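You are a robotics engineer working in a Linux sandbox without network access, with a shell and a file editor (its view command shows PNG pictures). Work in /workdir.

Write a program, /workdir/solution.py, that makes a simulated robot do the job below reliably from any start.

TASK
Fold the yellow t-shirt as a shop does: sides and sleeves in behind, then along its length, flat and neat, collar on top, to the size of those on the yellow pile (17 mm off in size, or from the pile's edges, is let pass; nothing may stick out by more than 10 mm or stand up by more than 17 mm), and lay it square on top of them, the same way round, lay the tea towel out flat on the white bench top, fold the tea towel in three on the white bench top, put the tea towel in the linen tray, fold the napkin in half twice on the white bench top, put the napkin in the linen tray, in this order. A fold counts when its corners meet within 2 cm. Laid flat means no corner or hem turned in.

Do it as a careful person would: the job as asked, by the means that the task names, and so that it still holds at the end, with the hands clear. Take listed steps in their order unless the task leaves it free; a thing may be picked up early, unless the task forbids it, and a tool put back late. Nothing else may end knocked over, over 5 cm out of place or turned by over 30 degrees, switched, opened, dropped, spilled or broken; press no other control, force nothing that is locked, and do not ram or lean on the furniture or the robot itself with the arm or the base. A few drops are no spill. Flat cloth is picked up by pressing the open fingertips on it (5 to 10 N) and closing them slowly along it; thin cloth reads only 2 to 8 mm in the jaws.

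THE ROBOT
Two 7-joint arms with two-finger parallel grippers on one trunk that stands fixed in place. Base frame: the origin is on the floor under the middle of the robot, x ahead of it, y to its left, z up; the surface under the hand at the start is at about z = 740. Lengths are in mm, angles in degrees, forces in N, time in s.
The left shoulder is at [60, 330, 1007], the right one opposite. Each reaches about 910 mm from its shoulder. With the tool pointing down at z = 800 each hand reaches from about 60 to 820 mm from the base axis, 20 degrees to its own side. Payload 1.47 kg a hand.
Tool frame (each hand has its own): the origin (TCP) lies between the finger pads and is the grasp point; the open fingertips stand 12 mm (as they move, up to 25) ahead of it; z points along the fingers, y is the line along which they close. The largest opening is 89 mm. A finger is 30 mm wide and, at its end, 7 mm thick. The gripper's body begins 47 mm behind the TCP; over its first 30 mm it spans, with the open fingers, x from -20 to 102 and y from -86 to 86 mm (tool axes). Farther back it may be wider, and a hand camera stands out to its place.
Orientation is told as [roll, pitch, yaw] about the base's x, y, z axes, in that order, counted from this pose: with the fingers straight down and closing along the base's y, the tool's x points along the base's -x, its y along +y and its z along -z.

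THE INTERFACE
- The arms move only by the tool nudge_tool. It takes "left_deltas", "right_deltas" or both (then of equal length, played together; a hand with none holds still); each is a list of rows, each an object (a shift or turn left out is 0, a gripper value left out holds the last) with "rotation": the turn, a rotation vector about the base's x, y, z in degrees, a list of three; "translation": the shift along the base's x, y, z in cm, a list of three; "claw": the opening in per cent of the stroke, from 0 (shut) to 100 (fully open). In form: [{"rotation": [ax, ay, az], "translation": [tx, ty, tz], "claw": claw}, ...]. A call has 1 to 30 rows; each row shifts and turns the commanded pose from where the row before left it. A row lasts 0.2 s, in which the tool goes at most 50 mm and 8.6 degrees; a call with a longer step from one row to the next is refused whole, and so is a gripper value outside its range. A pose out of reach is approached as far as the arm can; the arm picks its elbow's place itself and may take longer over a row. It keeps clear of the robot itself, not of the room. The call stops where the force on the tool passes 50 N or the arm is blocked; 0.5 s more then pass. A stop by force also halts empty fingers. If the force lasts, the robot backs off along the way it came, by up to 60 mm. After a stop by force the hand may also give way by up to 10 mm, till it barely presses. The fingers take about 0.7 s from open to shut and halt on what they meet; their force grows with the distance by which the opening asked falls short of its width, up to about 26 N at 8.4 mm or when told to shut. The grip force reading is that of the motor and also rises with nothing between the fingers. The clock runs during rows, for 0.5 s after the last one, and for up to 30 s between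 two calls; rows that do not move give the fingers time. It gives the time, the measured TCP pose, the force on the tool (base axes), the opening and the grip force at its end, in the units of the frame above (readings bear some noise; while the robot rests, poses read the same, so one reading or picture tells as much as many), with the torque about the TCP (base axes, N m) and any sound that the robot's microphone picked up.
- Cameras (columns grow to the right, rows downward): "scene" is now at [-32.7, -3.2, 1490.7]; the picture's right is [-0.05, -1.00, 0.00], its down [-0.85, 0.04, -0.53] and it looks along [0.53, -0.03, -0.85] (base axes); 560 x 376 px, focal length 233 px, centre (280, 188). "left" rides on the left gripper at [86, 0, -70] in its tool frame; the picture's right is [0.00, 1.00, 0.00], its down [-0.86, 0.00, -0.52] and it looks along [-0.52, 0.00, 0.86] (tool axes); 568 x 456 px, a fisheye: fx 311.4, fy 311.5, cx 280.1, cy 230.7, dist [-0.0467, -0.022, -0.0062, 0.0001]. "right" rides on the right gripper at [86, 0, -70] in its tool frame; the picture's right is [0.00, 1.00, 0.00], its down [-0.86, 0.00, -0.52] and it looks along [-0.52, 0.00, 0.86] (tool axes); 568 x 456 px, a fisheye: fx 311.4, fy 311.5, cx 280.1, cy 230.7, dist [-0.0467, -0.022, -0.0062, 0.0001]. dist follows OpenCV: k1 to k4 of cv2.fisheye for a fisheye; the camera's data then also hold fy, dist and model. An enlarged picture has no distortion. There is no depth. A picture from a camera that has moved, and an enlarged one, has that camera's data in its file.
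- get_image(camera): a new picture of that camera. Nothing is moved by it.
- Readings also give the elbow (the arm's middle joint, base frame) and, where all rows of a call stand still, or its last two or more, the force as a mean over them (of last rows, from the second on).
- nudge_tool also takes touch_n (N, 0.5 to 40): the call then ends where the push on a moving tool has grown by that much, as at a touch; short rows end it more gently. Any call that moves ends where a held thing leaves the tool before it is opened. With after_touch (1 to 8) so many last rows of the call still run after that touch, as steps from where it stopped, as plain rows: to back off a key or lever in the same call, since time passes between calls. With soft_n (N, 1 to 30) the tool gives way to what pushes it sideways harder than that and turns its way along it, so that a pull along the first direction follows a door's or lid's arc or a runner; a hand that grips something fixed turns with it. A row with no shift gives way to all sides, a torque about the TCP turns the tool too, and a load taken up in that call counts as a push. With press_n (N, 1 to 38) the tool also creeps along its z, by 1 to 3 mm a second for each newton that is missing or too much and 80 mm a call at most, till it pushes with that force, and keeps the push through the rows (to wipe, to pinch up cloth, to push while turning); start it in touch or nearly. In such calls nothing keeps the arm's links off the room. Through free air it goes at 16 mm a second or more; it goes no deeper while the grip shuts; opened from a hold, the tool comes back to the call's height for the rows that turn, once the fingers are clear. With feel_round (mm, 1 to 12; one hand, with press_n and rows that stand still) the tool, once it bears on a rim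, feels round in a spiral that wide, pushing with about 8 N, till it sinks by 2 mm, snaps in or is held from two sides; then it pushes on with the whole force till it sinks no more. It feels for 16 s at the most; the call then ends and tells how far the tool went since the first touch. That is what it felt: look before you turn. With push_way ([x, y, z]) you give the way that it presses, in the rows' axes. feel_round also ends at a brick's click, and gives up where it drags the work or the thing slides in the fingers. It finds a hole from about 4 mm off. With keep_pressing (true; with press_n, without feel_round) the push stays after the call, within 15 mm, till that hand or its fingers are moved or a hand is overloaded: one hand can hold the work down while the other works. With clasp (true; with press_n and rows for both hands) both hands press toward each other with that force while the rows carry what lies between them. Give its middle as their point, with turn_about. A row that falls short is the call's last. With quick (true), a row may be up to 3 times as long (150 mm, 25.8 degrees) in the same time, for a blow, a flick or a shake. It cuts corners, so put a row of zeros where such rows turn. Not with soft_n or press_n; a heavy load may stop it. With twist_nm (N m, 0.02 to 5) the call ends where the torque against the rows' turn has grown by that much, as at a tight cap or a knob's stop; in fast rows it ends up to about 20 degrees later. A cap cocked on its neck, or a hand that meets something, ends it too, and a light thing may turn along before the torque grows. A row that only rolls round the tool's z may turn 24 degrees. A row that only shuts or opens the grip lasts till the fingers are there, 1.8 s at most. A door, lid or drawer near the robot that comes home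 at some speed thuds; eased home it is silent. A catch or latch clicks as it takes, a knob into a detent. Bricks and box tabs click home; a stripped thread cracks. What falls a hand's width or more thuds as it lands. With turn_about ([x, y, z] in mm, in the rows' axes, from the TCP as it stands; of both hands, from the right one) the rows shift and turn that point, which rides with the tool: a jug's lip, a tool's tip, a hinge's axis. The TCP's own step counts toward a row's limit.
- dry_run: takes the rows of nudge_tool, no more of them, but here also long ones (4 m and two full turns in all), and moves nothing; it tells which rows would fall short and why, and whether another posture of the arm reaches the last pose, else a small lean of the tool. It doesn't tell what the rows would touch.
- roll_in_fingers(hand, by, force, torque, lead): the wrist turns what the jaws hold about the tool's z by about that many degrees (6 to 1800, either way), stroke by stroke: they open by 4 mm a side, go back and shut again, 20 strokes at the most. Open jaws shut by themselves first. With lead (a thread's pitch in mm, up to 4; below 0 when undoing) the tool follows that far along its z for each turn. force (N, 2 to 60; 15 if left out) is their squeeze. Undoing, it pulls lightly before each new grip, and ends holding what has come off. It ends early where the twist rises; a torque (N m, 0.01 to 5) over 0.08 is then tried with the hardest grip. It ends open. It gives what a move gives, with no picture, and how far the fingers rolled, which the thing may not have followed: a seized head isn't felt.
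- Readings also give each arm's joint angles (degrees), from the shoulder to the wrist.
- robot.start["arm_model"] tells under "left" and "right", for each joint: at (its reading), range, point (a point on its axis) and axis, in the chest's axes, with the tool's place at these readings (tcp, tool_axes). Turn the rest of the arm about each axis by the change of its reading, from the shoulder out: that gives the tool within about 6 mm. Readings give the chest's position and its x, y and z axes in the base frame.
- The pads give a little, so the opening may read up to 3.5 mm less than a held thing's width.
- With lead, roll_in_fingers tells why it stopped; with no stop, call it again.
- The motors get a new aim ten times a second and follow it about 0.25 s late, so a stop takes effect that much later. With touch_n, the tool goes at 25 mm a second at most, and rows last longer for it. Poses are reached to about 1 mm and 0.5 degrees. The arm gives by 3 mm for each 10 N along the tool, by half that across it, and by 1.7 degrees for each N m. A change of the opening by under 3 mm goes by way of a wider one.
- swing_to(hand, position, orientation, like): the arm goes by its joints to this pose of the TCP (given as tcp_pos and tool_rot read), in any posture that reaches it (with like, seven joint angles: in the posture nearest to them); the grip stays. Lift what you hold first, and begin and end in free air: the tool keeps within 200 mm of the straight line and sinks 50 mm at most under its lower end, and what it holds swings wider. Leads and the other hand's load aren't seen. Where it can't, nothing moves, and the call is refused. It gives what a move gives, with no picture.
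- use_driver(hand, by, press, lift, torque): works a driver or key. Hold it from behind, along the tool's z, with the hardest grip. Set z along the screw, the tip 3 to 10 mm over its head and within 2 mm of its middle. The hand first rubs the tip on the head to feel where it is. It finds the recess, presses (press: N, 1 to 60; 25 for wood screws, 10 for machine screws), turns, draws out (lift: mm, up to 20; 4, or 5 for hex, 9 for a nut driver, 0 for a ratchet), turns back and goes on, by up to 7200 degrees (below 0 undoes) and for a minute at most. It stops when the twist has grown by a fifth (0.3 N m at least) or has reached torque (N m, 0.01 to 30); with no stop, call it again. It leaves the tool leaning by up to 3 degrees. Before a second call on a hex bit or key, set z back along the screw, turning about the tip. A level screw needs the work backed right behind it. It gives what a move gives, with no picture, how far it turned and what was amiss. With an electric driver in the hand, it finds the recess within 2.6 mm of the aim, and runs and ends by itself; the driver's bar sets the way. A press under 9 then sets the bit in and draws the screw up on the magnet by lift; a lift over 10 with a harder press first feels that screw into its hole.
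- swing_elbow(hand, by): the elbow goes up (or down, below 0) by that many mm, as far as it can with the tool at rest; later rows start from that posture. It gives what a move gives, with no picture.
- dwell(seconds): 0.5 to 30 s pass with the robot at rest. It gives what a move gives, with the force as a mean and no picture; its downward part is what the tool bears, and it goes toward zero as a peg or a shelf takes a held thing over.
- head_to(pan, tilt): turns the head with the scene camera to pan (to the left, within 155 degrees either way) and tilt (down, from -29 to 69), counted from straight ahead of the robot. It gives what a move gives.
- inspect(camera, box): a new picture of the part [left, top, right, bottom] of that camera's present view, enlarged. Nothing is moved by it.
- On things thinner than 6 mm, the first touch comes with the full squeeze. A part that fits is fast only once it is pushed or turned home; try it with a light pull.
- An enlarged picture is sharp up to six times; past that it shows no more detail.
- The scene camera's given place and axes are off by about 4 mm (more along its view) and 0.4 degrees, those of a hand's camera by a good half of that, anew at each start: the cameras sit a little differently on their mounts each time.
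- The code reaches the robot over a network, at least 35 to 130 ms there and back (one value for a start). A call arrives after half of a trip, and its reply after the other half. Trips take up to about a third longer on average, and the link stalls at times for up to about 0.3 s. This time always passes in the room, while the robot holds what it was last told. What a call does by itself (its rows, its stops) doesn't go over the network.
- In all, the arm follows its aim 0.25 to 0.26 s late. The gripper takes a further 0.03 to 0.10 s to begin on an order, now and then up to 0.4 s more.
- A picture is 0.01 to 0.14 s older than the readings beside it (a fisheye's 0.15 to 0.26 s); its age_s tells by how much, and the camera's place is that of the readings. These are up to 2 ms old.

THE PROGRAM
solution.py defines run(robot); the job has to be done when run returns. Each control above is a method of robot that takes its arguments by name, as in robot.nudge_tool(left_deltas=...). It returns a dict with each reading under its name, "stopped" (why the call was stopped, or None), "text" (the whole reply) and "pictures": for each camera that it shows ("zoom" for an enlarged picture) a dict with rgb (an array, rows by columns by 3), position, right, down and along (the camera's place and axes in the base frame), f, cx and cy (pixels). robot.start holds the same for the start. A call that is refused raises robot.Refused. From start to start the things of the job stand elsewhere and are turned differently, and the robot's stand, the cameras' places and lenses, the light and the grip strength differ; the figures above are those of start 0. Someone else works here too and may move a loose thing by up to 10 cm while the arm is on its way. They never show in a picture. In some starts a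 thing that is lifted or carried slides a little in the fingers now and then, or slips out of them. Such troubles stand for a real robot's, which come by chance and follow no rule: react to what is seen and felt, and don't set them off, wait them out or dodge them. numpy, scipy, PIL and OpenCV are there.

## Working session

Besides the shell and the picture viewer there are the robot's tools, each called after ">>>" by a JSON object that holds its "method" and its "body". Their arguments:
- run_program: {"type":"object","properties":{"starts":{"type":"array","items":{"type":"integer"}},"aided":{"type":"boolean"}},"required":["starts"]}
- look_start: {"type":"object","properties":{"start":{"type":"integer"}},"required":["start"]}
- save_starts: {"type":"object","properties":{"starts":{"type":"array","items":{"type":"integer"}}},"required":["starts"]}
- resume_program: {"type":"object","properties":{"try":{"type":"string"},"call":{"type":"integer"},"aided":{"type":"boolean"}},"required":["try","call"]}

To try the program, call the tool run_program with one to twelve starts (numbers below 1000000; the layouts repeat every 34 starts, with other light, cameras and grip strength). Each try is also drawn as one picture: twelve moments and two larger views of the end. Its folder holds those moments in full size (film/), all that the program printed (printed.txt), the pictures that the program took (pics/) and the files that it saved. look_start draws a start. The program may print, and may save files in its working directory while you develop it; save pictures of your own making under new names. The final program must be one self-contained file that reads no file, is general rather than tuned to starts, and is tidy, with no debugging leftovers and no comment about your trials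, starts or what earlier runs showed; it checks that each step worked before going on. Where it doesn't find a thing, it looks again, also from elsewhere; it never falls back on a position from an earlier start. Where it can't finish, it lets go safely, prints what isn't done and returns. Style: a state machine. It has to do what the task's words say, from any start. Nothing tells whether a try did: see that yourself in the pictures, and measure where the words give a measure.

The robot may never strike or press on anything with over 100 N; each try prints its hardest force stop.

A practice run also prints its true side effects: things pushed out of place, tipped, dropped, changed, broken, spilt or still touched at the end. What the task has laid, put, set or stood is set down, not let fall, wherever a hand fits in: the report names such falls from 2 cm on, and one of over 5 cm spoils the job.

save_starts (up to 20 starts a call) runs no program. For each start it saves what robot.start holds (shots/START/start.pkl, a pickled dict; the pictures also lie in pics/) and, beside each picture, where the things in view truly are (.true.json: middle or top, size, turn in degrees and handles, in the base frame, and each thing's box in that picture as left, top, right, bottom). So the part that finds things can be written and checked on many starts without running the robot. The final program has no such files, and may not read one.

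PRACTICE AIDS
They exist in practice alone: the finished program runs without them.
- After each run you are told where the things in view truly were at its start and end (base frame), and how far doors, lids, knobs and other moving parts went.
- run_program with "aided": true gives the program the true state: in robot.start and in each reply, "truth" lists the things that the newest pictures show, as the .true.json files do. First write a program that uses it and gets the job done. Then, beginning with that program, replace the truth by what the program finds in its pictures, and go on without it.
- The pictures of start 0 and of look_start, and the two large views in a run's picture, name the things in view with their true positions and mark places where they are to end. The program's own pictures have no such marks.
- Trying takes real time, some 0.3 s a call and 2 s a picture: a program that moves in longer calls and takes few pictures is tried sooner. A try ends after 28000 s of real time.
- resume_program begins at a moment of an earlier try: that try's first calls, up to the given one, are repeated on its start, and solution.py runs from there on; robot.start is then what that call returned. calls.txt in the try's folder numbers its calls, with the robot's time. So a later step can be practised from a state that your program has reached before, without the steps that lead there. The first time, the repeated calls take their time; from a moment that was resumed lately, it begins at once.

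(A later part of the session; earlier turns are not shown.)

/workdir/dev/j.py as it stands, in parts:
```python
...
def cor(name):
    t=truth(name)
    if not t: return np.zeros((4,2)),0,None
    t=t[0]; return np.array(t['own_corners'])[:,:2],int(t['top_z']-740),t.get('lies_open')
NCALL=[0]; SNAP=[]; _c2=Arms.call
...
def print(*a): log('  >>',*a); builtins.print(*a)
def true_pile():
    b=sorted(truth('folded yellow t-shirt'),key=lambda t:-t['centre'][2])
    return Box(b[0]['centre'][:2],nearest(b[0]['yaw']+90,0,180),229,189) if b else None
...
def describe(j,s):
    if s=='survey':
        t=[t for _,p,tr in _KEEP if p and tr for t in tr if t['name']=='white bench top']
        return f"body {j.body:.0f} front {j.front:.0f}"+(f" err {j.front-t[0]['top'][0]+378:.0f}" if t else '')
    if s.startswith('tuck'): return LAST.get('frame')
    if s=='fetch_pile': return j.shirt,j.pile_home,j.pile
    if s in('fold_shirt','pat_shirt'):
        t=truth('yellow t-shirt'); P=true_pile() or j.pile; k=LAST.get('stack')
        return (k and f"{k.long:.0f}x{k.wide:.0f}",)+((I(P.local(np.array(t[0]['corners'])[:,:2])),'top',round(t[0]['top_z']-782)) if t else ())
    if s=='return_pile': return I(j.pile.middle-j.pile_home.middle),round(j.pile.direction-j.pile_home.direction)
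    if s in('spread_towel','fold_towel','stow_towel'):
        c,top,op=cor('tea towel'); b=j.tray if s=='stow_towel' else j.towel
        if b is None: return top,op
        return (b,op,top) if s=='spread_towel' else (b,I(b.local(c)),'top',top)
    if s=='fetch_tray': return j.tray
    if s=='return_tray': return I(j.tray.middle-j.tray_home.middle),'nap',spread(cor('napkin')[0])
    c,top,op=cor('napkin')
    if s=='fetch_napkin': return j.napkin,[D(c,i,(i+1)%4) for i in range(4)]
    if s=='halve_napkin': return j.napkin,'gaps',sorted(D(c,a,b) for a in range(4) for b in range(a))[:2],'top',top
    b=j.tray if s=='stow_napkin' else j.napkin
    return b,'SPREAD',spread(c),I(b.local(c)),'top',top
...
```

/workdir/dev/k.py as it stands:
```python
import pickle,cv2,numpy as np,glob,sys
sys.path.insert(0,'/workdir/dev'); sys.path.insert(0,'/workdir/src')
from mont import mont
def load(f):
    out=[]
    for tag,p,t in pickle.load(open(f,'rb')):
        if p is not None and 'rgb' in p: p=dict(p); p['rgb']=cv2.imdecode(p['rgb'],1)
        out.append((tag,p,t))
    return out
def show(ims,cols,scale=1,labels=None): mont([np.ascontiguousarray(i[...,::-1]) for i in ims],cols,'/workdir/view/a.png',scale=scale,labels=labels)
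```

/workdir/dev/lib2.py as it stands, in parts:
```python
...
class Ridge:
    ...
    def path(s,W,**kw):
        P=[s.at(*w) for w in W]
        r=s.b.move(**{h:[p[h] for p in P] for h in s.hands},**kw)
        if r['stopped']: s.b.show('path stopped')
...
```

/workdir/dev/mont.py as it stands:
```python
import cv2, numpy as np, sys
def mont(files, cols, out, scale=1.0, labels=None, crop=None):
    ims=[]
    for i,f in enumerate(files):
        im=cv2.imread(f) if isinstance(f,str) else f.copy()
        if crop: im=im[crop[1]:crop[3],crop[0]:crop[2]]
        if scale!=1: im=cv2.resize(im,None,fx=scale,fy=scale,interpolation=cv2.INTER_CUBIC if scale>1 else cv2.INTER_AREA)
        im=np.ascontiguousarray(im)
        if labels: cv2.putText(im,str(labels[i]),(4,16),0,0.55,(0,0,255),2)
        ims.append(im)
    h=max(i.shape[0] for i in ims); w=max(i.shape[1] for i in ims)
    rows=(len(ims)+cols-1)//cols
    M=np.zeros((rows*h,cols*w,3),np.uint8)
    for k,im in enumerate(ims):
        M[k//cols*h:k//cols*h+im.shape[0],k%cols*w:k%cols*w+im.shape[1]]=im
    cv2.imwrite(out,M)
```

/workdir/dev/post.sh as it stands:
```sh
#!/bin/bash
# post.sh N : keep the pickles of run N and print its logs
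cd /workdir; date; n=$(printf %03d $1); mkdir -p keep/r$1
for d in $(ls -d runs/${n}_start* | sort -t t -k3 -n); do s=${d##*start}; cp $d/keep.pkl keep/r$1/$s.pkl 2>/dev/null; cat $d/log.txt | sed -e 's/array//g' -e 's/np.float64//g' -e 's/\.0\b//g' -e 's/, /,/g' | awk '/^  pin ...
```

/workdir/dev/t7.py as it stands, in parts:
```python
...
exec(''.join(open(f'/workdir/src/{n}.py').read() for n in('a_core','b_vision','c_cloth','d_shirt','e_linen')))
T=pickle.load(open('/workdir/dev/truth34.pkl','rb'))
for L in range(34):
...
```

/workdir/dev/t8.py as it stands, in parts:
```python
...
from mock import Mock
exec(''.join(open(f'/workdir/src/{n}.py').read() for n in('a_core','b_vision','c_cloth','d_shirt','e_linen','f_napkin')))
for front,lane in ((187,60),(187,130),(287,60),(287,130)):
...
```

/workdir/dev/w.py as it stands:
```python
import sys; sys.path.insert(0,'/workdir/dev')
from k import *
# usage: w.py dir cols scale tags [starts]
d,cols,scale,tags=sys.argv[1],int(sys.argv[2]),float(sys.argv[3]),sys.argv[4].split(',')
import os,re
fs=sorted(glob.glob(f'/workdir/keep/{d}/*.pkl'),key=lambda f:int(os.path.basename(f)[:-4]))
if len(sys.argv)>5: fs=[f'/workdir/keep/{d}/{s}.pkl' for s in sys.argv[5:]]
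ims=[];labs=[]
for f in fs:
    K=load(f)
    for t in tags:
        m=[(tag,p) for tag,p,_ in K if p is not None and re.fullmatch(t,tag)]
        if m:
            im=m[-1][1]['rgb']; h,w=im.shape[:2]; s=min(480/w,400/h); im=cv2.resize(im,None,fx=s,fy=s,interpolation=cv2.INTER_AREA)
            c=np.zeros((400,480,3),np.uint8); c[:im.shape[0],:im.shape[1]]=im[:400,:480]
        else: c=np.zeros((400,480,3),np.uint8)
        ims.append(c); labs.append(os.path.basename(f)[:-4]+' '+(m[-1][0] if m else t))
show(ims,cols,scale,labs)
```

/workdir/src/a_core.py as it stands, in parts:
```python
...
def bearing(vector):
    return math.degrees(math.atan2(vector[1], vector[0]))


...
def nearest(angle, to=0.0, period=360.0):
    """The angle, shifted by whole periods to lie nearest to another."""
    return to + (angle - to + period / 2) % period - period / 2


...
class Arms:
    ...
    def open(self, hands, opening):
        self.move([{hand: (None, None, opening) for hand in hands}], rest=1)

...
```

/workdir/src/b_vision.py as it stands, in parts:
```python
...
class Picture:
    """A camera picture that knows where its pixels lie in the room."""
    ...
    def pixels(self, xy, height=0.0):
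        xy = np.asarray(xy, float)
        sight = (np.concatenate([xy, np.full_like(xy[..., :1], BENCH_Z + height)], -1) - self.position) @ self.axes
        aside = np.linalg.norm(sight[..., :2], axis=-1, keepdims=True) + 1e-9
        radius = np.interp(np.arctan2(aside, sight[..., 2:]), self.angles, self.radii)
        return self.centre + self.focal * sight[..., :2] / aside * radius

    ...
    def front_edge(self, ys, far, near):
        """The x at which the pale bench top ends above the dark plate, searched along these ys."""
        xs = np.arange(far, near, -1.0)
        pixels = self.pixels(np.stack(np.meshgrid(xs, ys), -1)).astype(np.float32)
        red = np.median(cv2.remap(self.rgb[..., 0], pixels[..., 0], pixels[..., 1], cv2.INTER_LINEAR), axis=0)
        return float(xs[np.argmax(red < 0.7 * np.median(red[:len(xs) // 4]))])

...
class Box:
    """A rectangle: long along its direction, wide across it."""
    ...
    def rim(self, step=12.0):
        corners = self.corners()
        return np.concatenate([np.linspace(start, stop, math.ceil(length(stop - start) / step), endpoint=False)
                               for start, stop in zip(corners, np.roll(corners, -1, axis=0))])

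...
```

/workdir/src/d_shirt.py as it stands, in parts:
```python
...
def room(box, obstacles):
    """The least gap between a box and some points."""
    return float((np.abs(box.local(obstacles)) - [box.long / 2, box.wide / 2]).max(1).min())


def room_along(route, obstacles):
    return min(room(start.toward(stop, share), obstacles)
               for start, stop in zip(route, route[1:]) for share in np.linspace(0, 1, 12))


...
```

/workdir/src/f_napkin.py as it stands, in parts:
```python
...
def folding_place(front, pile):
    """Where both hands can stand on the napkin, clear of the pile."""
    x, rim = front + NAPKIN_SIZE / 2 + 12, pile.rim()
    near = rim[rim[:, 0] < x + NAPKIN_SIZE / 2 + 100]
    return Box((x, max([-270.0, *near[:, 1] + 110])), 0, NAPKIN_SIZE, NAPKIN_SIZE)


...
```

```bash
cd /workdir; dev/post.sh 35 | sed -e 's/\[[0-9]*\/[0-9]*\] //' | grep -v -e survey -e fetch_tray -e 'Not ' -e 'All steps' | sed -e 's/ p(.*//' -e 's/deg//g' | cut -c1-150
```

```text
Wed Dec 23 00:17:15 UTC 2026

L 9 
  spread_t (585,107) -3.2 442x291 1 10
  fold_t (433,115) -3.4 147x297 [[-72,-142],[-69,152],[77,142],[71,-143]] top 16
  stow_t (671,90) 0.8 210x348 [[-141,-83],[-47,165],[86,138],[73,-139]] top 47
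  fetch_n (340,-126) 4.7 259x259 [270,264,230,268]
  halve_n (344,-82) 1.3 266x122 gaps [6,22] top 13
   brink (298,-596) -0.3 266x121 over 22 [[-132,-57],[-132,-59],[134,-60],[125,-34]]
  quarter_n (370,-596) 0.3 130x123 SPREAD 27 [[62,-59],[62,-57],[66,-60],[52,-37]] top 20
   brink (226,-597) 1.8 130x119 over 26 [[60,-59],[60,-58],[64,-60],[52,-40]]
  stow_n (671,90) 0.8 210x348 SPREAD 30 [[65,19],[61,22],[66,22],[40,9]] top 44
  >> Trying to put the tray back: the tray is not back in its place.
  return_tray [51,-615] nap 30
  >> Trying to put the tray back: the tray is not back in its place.
  return_tray [50,-618] nap 30
  >> Trying to put the tray back: the tray is not back in its place.
  return_tray [52,-615] nap 30

L 21 
  spread_t (584,79) -3.0 436x291 1 12
  SHORT fold_towel far as the arm can: row 1 (row 1: joint 1,5 at its end (1 is at the shoulder); short by 11 mm and 1 rees) right_tcp_pos: [338,-32.7
  fold_t (441,84) -6.2 144x302 [[-69,-145],[-66,146],[42,153],[73,-133]] top 21
  stow_t (676,59) 0.6 209x347 [[-85,-142],[-63,154],[58,155],[94,-126]] top 30
  fetch_n (314,-286) -3.0 285x308 [270,269,269,267]
  >> Trying to fold the napkin in half: the left hand cannot get to where it is needed.
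  halve_n (314,-286) -3.0 285x308 gaps [267,269] top 0
  fetch_n (315,-282) -3.0 285x301 [270,269,269,267]
  >> Trying to fold the napkin in half: the left hand cannot get to where it is needed.
  halve_n (315,-282) -3.0 285x301 gaps [267,269] top 0
  return_tray [-1,4] nap 380

L 11 third_apex=108 third_slope=0.8 edge_in=20 edge_op=78 crease_drag=75
  spread_t (583,72) 0.8 439x289 1 16
  fold_t (433,66) 1.5 155x296 [[-44,-145],[-54,147],[69,141],[70,-146]] top 19
  stow_t (667,60) 0.5 209x348 [[-66,-145],[-57,152],[97,140],[87,-140]] top 29
  fetch_n (324,-164) -1.3 264x261 [270,270,241,269]
  halve_n (324,-167) -1.3 255x78 gaps [69,88] top 7
   brink (281,-572) 6.6 255x98 over 27 [[-116,38],[-110,-57],[140,-46],[133,42]]
  quarter_n (345,-565) 7.8 125x92 SPREAD 100 [[62,34],[46,-56],[75,-47],[69,41]] top 17
   brink (219,-596) 0.9 125x89 over 25 [[63,32],[44,-56],[75,-47],[70,40]]
  stow_n (667,60) 0.5 209x348 SPREAD 83 [[-30,27],[51,9],[46,37],[-17,19]] top 26
  return_tray [-3,2] nap 83

L 8 third_apex=108 crease_roll=25
  spread_t (593,66) 0.6 440x288 1 17
  fold_t (445,66) 4.0 153x297 [[-61,-143],[-36,147],[53,149],[64,-137]] top 28
  >> Trying to put the tea towel in the tray: the tea towel is not in the tray.
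  stow_t (680,59) 0.2 209x351 [[-266,-136],[-261,156],[78,149],[75,-133]] top 35
  >> Trying to put the tea towel in the tray: the tea towel does not lie folded in three.
  stow_t (680,59) 0.2 209x351 [[-266,-136],[-261,156],[78,149],[75,-133]] top 35
  fetch_n (329,-272) -1.5 269x269 [270,270,270,270]
  halve_n (332,-244) 1.5 264x109 gaps [9,15] top 11
   brink (290,-593) 0.3 264x110 over 25 [[-128,-40],[-132,-49],[133,-60],[138,-45]]
  quarter_n (356,-591) 1.5 131x110 SPREAD 19 [[60,-43],[63,-52],[71,-59],[71,-48]] top 19
   brink (222,-592) 0.2 131x110 over 26 [[60,-43],[63,-52],[72,-59],[72,-48]]
  stow_n (680,59) 0.2 209x351 SPREAD 21 [[40,24],[49,27],[58,35],[47,36]] top 21
  >> Trying to put the tray back: the linen tray is not in sight.
  return_tray [38,-441] nap 21
  >> Trying to put the tray back: the linen tray is not in sight.
  return_tray [38,-441] nap 21
  >> Trying to put the tray back: the linen tray is not in sight.
  return_tray [38,-441] nap 21

L 18 
  spread_t (598,68) -1.3 437x290 1 15
  fold_t (456,69) -4.1 145x301 [[-69,-150],[-71,142],[40,155],[66,-127]] top 20
  stow_t (684,61) 0.7 208x346 [[-68,-154],[-65,144],[58,156],[72,-126]] top 25
  fetch_n (332,-161) -0.0 268x269 [270,270,270,270]
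  halve_n (332,-129) 0.4 271x114 gaps [4,6] top 4
   brink (295,-593) -0.2 271x113 over 25 [[-135,-50],[-133,-55],[136,-56],[132,-59]]
  quarter_n (368,-595) -0.5 134x112 SPREAD 11 [[62,-50],[59,-49],[70,-52],[64,-57]] top 16
   brink (224,-597) 1.5 134x109 over 28 [[60,-50],[58,-49],[69,-53],[64,-58]]
  stow_n (684,61) 0.7 208x346 SPREAD 10 [[51,25],[46,25],[50,35],[51,28]] top 41
  return_tray [2,5] nap 13

L 18 
  spread_t (599,64) -1.3 438x289 1 14
  fold_t (450,67) -1.6 146x297 [[-73,-139],[-67,149],[72,141],[66,-139]] top 19
  stow_t (674,61) 0.2 209x346 [[-50,-155],[-57,140],[80,141],[84,-137]] top 32
  fetch_n (326,-273) -2.4 268x268 [270,270,270,270]
   guard 106
  >> Trying to fold the napkin in half: the napkin has been moved.
  halve_n (326,-273) -2.4 268x268 gaps [270,270] top 0
  fetch_n (326,-273) -2.4 268x268 [270,270,270,270]
  halve_n (329,-240) 0.4 266x115 gaps [8,12] top 5
   brink (316,-630) 18.3 266x120 over -3 [[-125,-5],[-129,-12],[134,-59],[133,-26]]
  >> Trying to fold the napkin in half again: the napkin does not stick out over the bench's edge.
  quarter_n (316,-630) 18.3 266x120 SPREAD 267 [[-125,-5],[-129,-12],[134,-59],[133,-26]] top 35
   brink (297,-599) 0.6 266x113 over 23 [[-125,-51],[-130,-53],[136,-56],[130,-34]]
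  quarter_n (382,-598) 4.7 107x101 SPREAD 22 [[36,-51],[41,-51],[53,-59],[46,-38]] top 19
   brink (209,-596) -4.1 107x110 over 31 [[34,-46],[41,-48],[57,-55],[50,-35]]
  stow_n (674,61) 0.2 209x346 SPREAD 120 [[41,-6],[3,47],[-58,62],[29,73]] top 64
  return_tray [2,2] nap 125

L 8 third_apex=108 crease_roll=25
  spread_t (596,67) 0.8 438x290 1 15
  fold_t (449,58) -1.1 143x292 [[-49,-148],[-54,145],[65,143],[68,-146]] top 27
  stow_t (666,60) 0.2 210x349 [[-28,-149],[-39,145],[84,144],[83,-140]] top 35
  fetch_n (317,-272) -4.9 267x265 [268,270,256,269]
   guard 53
  halve_n (316,-240) 2.7 268x112 gaps [4,14] top 8
   brink (285,-587) 3.6 268x112 over 30 [[-126,-56],[-130,-42],[135,-61],[136,-54]]
  quarter_n (357,-584) 5.4 135x113 SPREAD 24 [[56,-55],[54,-42],[71,-57],[68,-54]] top 21
   brink (224,-592) -1.0 135x111 over 25 [[56,-54],[55,-41],[72,-56],[69,-53]]
  stow_n (666,60) 0.2 210x349 SPREAD 22 [[56,15],[46,10],[61,26],[55,27]] top 42
  return_tray [-3,2] nap 22

L 7 
  spread_t (601,66) -1.2 441x289 1 13
  fold_t (450,68) -1.0 147x298 [[-73,-141],[-68,151],[73,144],[74,-145]] top 10
  stow_t (672,63) 0.6 210x349 [[-73,-147],[-68,146],[78,141],[73,-147]] top 27
  fetch_n (326,-269) -2.7 270x270 [269,270,270,270]
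  halve_n (327,-239) 0.4 268x113 gaps [1,8] top 6
   brink (290,-590) 3.6 268x114 over 28 [[-130,-56],[-135,-57],[133,-55],[124,-7]]
  quarter_n (358,-585) 5.5 131x112 SPREAD 46 [[56,-57],[62,-55],[67,-56],[58,-11]] top 25
   brink (221,-596) 0.8 131x110 over 28 [[57,-57],[61,-57],[67,-56],[59,-14]]
  stow_n (672,63) 0.6 210x349 SPREAD 38 [[56,21],[55,28],[53,35],[18,22]] top 32
  return_tray [3,3] nap 40

L 18 
  spread_t (587,60) 0.9 435x288 1 16
  fold_t (439,57) 0.9 146x296 [[-71,-138],[-64,148],[72,145],[76,-146]] top 10
  stow_t (666,58) -0.1 210x350 [[-54,-152],[-62,141],[84,143],[87,-149]] top 22
  fetch_n (331,-276) -1.6 264x261 [268,270,247,268]
  halve_n (335,-238) 2.0 270x110 gaps [6,7] top 5
   brink (296,-593) 1.7 270x108 over 26 [[-128,-49],[-131,-44],[136,-51],[131,-34]]
  quarter_n (367,-590) 6.0 133x111 SPREAD 21 [[44,-57],[51,-45],[65,-54],[58,-42]] top 25
   brink (230,-599) 1.6 133x105 over 24 [[42,-55],[49,-41],[63,-54],[56,-43]]
  stow_n (666,58) -0.1 210x350 SPREAD 22 [[62,-1],[50,4],[58,21],[46,3]] top 32
  return_tray [3,-1] nap 23

L 18 
  spread_t (584,82) -3.6 436x289 1 13
  fold_t (434,92) -2.5 145x296 [[-69,-140],[-66,152],[79,142],[69,-143]] top 12
  stow_t (673,64) 0.5 207x345 [[-73,-146],[-74,150],[97,138],[90,-148]] top 26
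  fetch_n (324,-269) -3.4 268x269 [270,270,271,269]
  halve_n (321,-240) 1.2 269x114 gaps [6,10] top 11
   brink (292,-590) 0.8 269x115 over 25 [[-128,-49],[-132,-54],[135,-61],[139,-50]]
  quarter_n (361,-591) 1.7 132x113 SPREAD 16 [[61,-46],[65,-52],[72,-57],[69,-50]] top 14
   brink (223,-595) 1.1 132x110 over 25 [[59,-46],[63,-53],[70,-58],[68,-51]]
  stow_n (673,64) 0.5 207x345 SPREAD 17 [[53,24],[56,31],[62,39],[54,36]] top 45
  return_tray [-2,-2] nap 19

L 33 
  spread_t (608,73) -0.3 442x290 1 14
  fold_t (454,71) -0.3 147x296 [[-69,-141],[-66,152],[75,143],[69,-140]] top 13
  stow_t (742,62) 0.7 209x348 [[-40,-150],[-68,145],[80,142],[94,-143]] top 26
  fetch_n (454,-206) -1.0 262x265 [268,266,260,268]
  halve_n (459,-209) 0.8 255x86 gaps [87,95] top 4
   brink (410,-585) 5.8 255x105 over 31 [[-126,52],[-117,-46],[134,-24],[125,60]]
  STOP quarter_napkin nudge_tool stopped in row 2 (right hand): the held thing left the tool; the commanded pose is now the measured one
  STOP quarter_napkin nudge_tool stopped in row 3 (right hand): the force on the tool passed its limit at 50 N (the readings are from after the stop);
  STOP quarter_napkin nudge_tool stopped in row 3 (right hand): the force on the tool passed its limit at 61 N (the readings are from after the stop);
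  >> Trying to fold the napkin in half again: the napkin's end has not been turned over.
  quarter_n (410,-585) 5.8 255x105 SPREAD 271 [[-130,56],[-122,-43],[127,-30],[121,53]] top 3
   brink (413,-595) -1.1 255x104 over 28 [[-127,51],[-113,-46],[134,-23],[125,60]]
  STOP quarter_napkin nudge_tool stopped in row 3 (right hand): the held thing left the tool; the commanded pose is now the measured one
  STOP quarter_napkin nudge_tool stopped in row 3 (right hand): the force on the tool passed its limit at 54 N (the readings are from after the stop);
  STOP quarter_napkin nudge_tool stopped in row 3 (right hand): the force on the tool passed its limit at 50 N (the readings are from after the stop);
  >> Trying to fold the napkin in half again: the napkin's end has not been turned over.
  quarter_n (413,-595) -1.1 255x104 SPREAD 272 [[-121,55],[-110,-41],[138,-26],[131,58]] top 4
   brink (427,-593) -1.4 255x103 over 14 [[-129,51],[-114,-46],[133,-23],[123,60]]
  STOP quarter_napkin nudge_tool stopped in row 3 (right hand): the held thing left the tool; the commanded pose is now the measured one
  STOP quarter_napkin nudge_tool stopped in row 3 (right hand): the force on the tool passed its limit at 52 N (the readings are from after the stop);
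  STOP quarter_napkin nudge_tool stopped in row 3 (right hand): the force on the tool passed its limit at 50 N (the readings are from after the stop);
  >> Trying to fold the napkin in half again: the napkin's end has not been turned over.
  quarter_n (427,-593) -1.4 255x103 SPREAD 271 [[-128,51],[-114,-46],[133,-23],[123,60]] top 4
  return_tray [-1,-3] nap 271

L 18 
  spread_t (595,59) 0.4 439x288 1 14
  fold_t (451,57) -2.6 144x298 [[-71,-144],[-71,147],[35,153],[67,-128]] top 20
  stow_t (673,64) 0.4 210x347 [[-61,-151],[-67,142],[57,150],[78,-129]] top 26
  fetch_n (333,-124) -0.1 269x268 [270,270,269,269]
  halve_n (332,-94) 0.6 267x110 gaps [1,1] top 7
   brink (293,-595) -0.8 267x110 over 26 [[-105,-46],[-115,-47],[146,-44],[142,-20]]
  quarter_n (357,-598) 3.9 141x114 SPREAD 116 [[-28,-75],[41,-48],[79,-48],[77,-27]] top 34
   brink (236,-595) -0.7 141x107 over 19 [[-33,-77],[34,-47],[73,-50],[72,-30]]
  stow_n (673,64) 0.4 210x347 SPREAD 110 [[78,-66],[42,-4],[52,38],[34,35]] top 35
  return_tray [-1,-4] nap 110
```

```bash
cd /workdir; for s in 34 36 37 39 42 44 45 46 49 51 60 63; do echo -n "$s: "; grep -h pinch runs/035_start$s/log.txt | tail -n +5 | awk '{printf "(%s %s)",$3,$4}'; grep -h survey runs/035_start$s/log.txt | cut -c1-100; echo; done; python3 dev/w.py r35 6 0.62 'fetch_napkin:sz,halve_napkin:r' 34 36 37 45 49 60 44 46 63
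```

```text
34: (l2.8 r2.3)(l8.9 r12.9)(l1.6 r2.0)
36: (l2.4 r2.1)(l7.3 r5.8)
37: (l2.3 r2.5)(l13.6 r13.1)(l0.0 r0.0)(l0.0 r0.0)(l0.0 r1.3)
39: (l3.5 r10.3)(l7.4 r13.6)(l1.7 r2.1)
42: (l2.1 r2.5)(l4.4 r8.4)(l2.0 r1.8)
44: (l2.4 r2.5)(l7.6 r4.0)(l1.8 r2.1)
45: (l2.7 r6.5)(l5.8 r7.6)(l1.5 r2.0)
46: (l2.3 r2.6)(l7.8 r9.9)(l2.0 r1.6)
49: (l2.5 r2.6)(l8.4 r8.1)(l1.9 r2.1)
51: (l2.3 r2.6)(l8.6 r12.4)(l2.3 r2.1)
60: (l2.4 r2.3)(l8.2 r8.1)(l0.2 r0.0)(l0.2 r0.0)(l0.0 r0.0)
63: (l2.3 r2.5)(l7.1 r7.5)(l2.0 r1.6)
```

View /workdir/view/a.png

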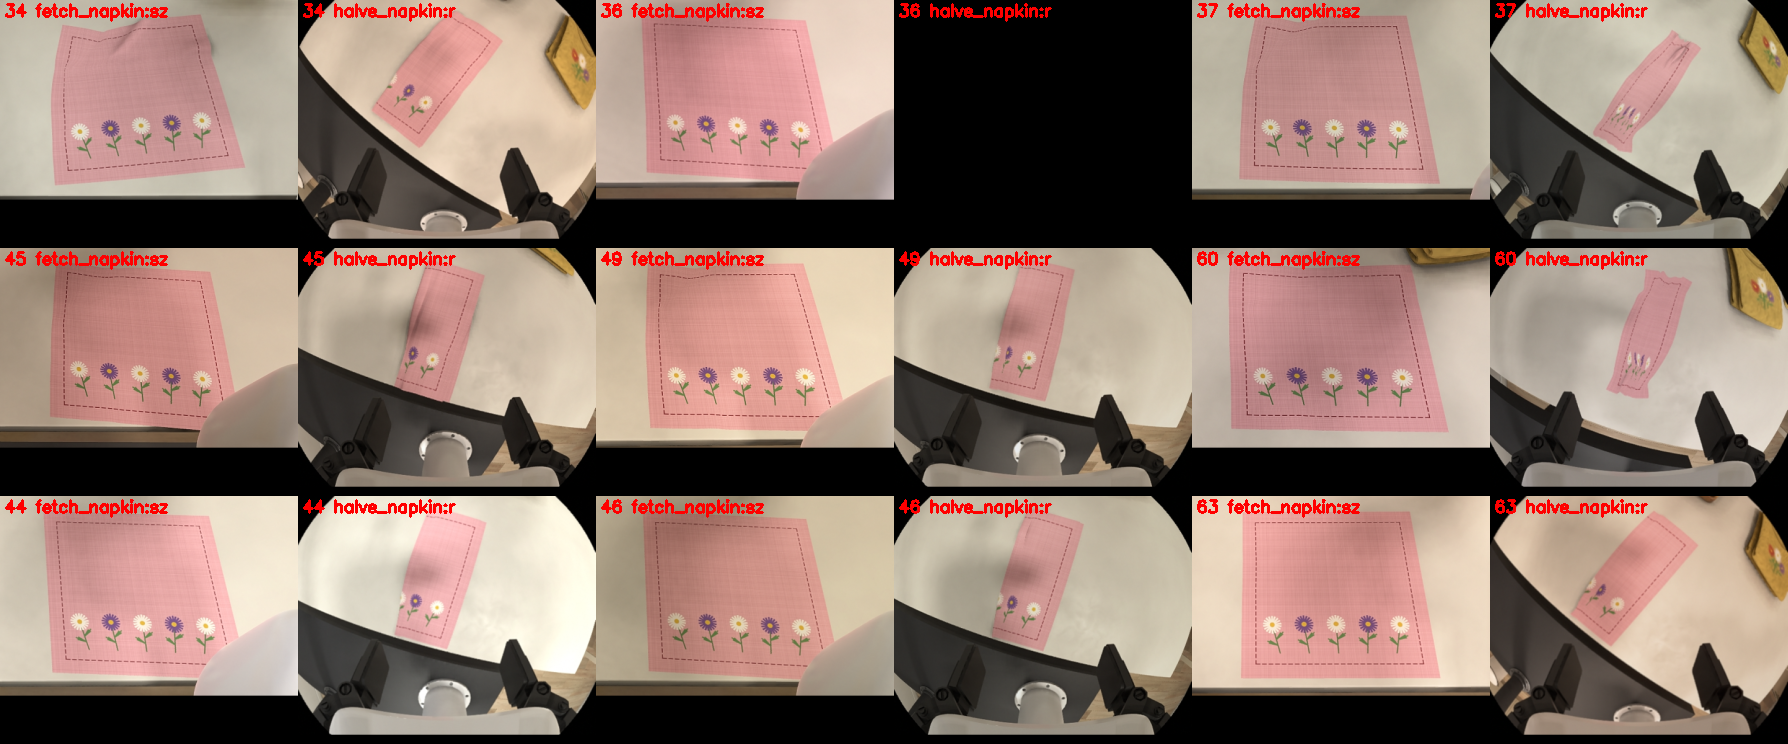

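```bash
cd /workdir; python3 - <<'E'
import sys; sys.path.insert(0,'/workdir/dev')
from k import *
exec(''.join(open(f'/workdir/src/{n}.py').read() for n in('a_core','b_vision')))
def top(p,x0,x1,y0,y1,h=0,s=1.0):
    P=Picture(p); X,Y=np.meshgrid(np.arange(x1,x0,-s),np.arange(y1,y0,-s),indexing='ij'); px=P.pixels(np.stack([X,Y],-1),h).astype(np.float32)
    return cv2.remap(p['rgb'],px[...,0],px[...,1],cv2.INTER_LINEAR)
ims=[];labs=[]
for s in(34,44,46,49,63,45):
    K=load(f'keep/r35/{s}.pkl')
    q=[p for t,p,_ in K if t=='quarter_napkin:r']; st=[p for t,p,_ in K if t=='stow_napkin:r']
    for i,p in enumerate([q[0],q[-1]]): ims.append(top(p,130,470,-700,-490,2,0.8)); labs.append(f'{s} {i}/{len(q)}')
show(ims,6,1,labs)
K=load('keep/r35/60.pkl'); P=Picture([p for t,p,_ in K if t=='survey:s'][-1]); xs=np.arange(430,100,-8.); px=P.pixels(np.stack(np.meshgrid(xs,np.linspace(-90,90,13)),-1)).astype(np.float32)
print(np.c_[xs,np.median(cv2.remap(P.rgb[...,0],px[...,0],px[...,1],cv2.INTER_LINEAR),axis=0)].astype(int).tolist())
E
```

```text
[[430, 172], [422, 172], [414, 172], [406, 171], [398, 168], [390, 170], [382, 169], [374, 169], [366, 167], [358, 168], [350, 171], [342, 169], [334, 170], [326, 167], [318, 168], [310, 167], [302, 166], [294, 159], [286, 167], [278, 157], [270, 166], [262, 170], [254, 185], [246, 188], [238, 196], [230, 137], [222, 69], [214, 79], [206, 82], [198, 85], [190, 82], [182, 76], [174, 90], [166, 95], [158, 53], [150, 54], [142, 53], [134, 52], [126, 52], [118, 51], [110, 50], [102, 51]]
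```

View /workdir/view/a.png

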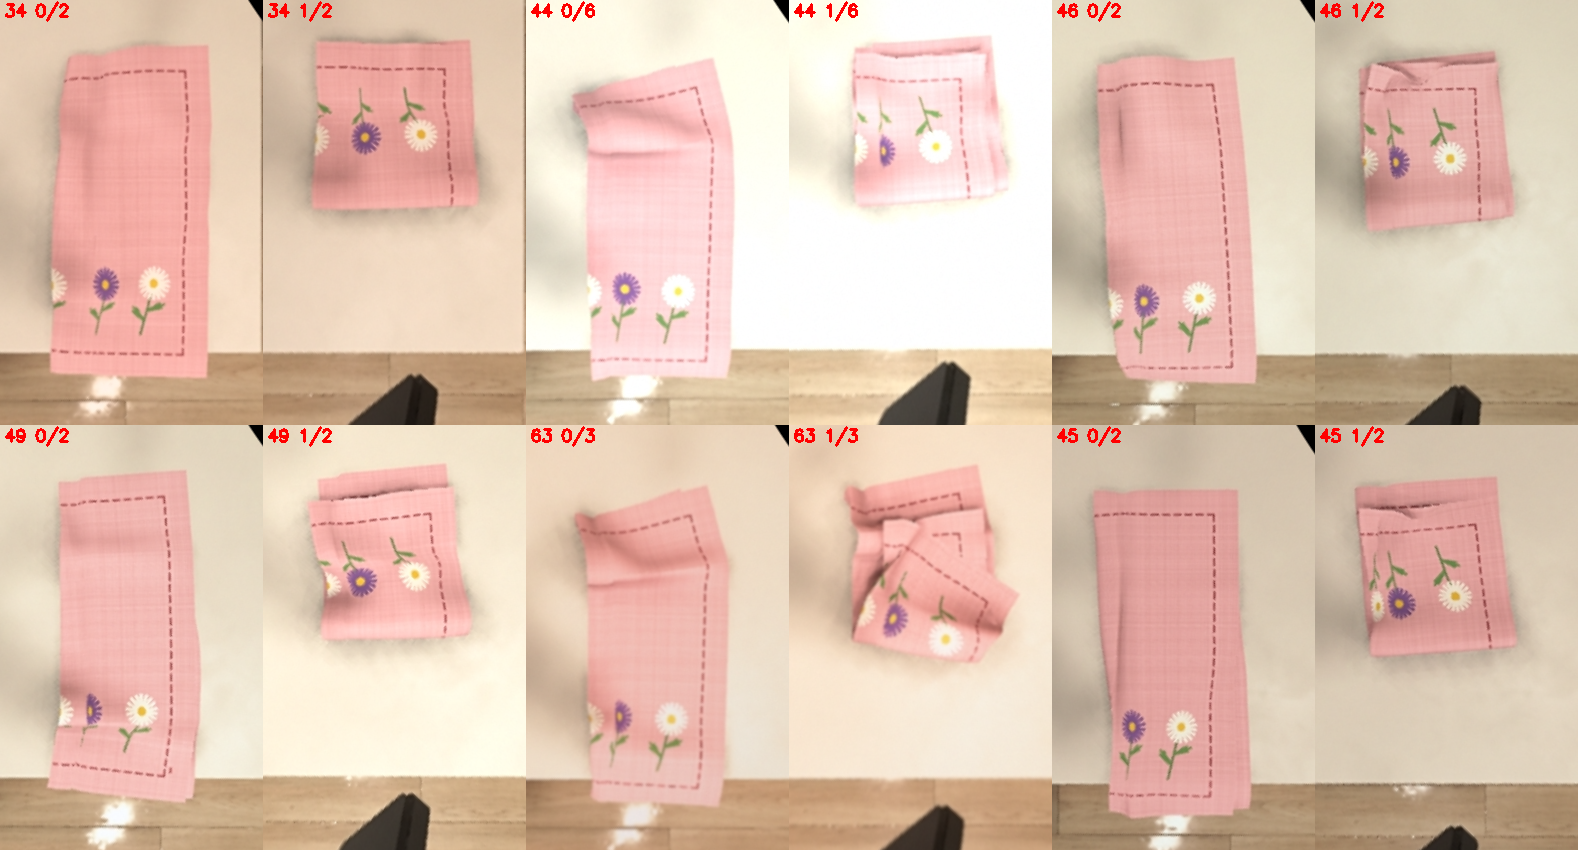

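```bash
cd /workdir; python3 - <<'E'
import sys,pickle; sys.path.insert(0,'/workdir/dev')
exec(''.join(open(f'/workdir/src/{n}.py').read() for n in('a_core','b_vision','c_cloth','d_shirt','e_linen','f_napkin')))
T=pickle.load(open('/workdir/dev/truth34.pkl','rb'))
print(list(T[0].keys()))
tab={}
for L in range(34):
    t=T[L]; front=t['white bench top']['top'][0]-378; c=np.array(t['napkin']['own_corners'])[:,:2]; b=Box(c.mean(0),np.mean([nearest(bearing(c[(j+1)%4]-c[j]),0,90) for j in range(4)]),270,270)
    p=t.get('folded yellow t-shirt'); tr=t.get('tray') or t.get('linen tray')
    tab[L]=[int(v) for v in (*b.middle,*(tr.get('top') or tr['centre'])[:2])] if tr else [*b.middle.astype(int).tolist(),0,0]
    if p is None: print(L,front,b.middle.round(),round(b.direction)); continue
    P=Box(p['centre'][:2],p['yaw']+90,229,189); pl=folding_place(front+8,P)
    print(L,int(front),int(t['white bench top']['top'][1]),b.middle.astype(int),round(b.direction),'pile',P.middle.astype(int),'place',pl.middle.astype(int),'room',round(room(b,P.rim())),round(room_along([b,pl],P.rim())))
open('dev/tab.py','w').write('TAB='+repr(tab)+'\n')
E
python3 - <<'E'
import sys; sys.path.insert(0,'/workdir/dev')
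from k import *
exec(''.join(open(f'/workdir/src/{n}.py').read() for n in('a_core','b_vision')))
def fe(P,ys,far,near):
    xs=np.arange(far,near,-1.0); px=P.pixels(np.stack(np.meshgrid(xs,ys),-1)).astype(np.float32)
    red=np.median(cv2.remap(P.rgb[...,0],px[...,0],px[...,1],cv2.INTER_LINEAR),axis=0)
    return xs[10+np.argmax(np.convolve(red,np.repeat([-1,1],10),'valid'))]
for f in sorted(glob.glob('/workdir/keep/r35/*.pkl')):
    K=load(f); E=[t for _,p,tr in K if tr and p for t in tr if t['name']=='white bench top'][0]['top'][0]-378
    S=Picture([p for t,p,_ in K if t=='survey:s'][2]); R=Picture([p for t,p,_ in K if t=='survey:r'][-1]); ys=np.linspace(-90,90,13); r=fe(S,ys,430,100)
    print(f[-6:-4],S.front_edge(ys,430,100)-E,r-E,R.front_edge(np.linspace(-470,-420,11),r+40,r-30)-E,fe(R,np.linspace(-470,-420,11),r+35,r-30)-E)
E
```

```text
['white bench top', 'tray', 'napkin', 'yellow t-shirt', 'folded yellow t-shirt', 'linen tray', 'tea towel']
0 187 120 [ 387 -344] 17 pile [ 632 -317] place [ 342 -114] room -28 -28
1 187.0 [ 384. -475.] 4
2 187 70 [ 363 -372] 16 pile [ 754 -271] place [ 342 -270] room 124 124
3 187 20 [ 367 -410] -3 pile [ 645 -354] place [ 342 -149] room 21 21
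4 237 -30 [ 413 -451] -2 pile [ 828 -337] place [ 392 -270] room 151 151
5 187 20 [ 375 -412] -1 pile [ 794 -233] place [ 342 -270] room 159 159
6 237.0 [ 425. -462.] 6
7 187.0 [ 359. -361.] -9
8 187 20 [ 368 -408] -7 pile [ 650 -355] place [ 342 -154] room 13 13
9 187.0 [ 345. -375.] 11
10 187.0 [ 334. -362.] 6
11 187.0 [ 386. -473.] -2
12 187 70 [ 365 -383] 4 pile [ 730 -322] place [ 342 -270] room 87 87
13 237.0 [ 435. -479.] 6
14 237.0 [ 396. -478.] 9
15 187.0 [ 399. -421.] 6
16 187.0 [ 385. -493.] 0
17 187.0 [ 384. -412.] 3
18 187.0 [ 399. -359.] 8
19 187 -80 [ 342 -500] 6 pile [ 711 -428] place [ 342 -270] room 122 113
20 237.0 [ 456. -398.] -4
21 187.0 [ 354. -412.] -11
22 187.0 [ 380. -545.] -13
23 187.0 [ 367. -362.] 3
24 187.0 [ 376. -420.] 11
25 187.0 [ 332. -492.] 2
26 237.0 [ 414. -415.] -4
27 237.0 [ 391. -523.] -3
28 187.0 [ 370. -380.] -17
29 187 70 [ 385 -369] 9 pile [ 653 -318] place [ 342 -121] room 19 19
30 187.0 [ 369. -484.] -14
31 287.0 [ 474. -366.] -13
32 237.0 [ 422. -372.] -13
33 187.0 [ 376. -459.] -9
34 0.0 1.0 0.0 -1.0
36 -9.0 -9.0 -3.0 -4.0
37 2.0 3.0 -6.0 -7.0
39 -9.0 -8.0 -4.0 -4.0
42 -2.0 -2.0 -2.0 -3.0
44 4.0 4.0 0.0 0.0
45 1.0 2.0 -6.0 -6.0
46 -7.0 -6.0 -3.0 -3.0
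49 -4.0 -4.0 0.0 0.0
51 -5.0 -4.0 -5.0 -6.0
60 -12.0 -11.0 2.0 2.0
63 -9.0 -8.0 -2.0 -3.0
```

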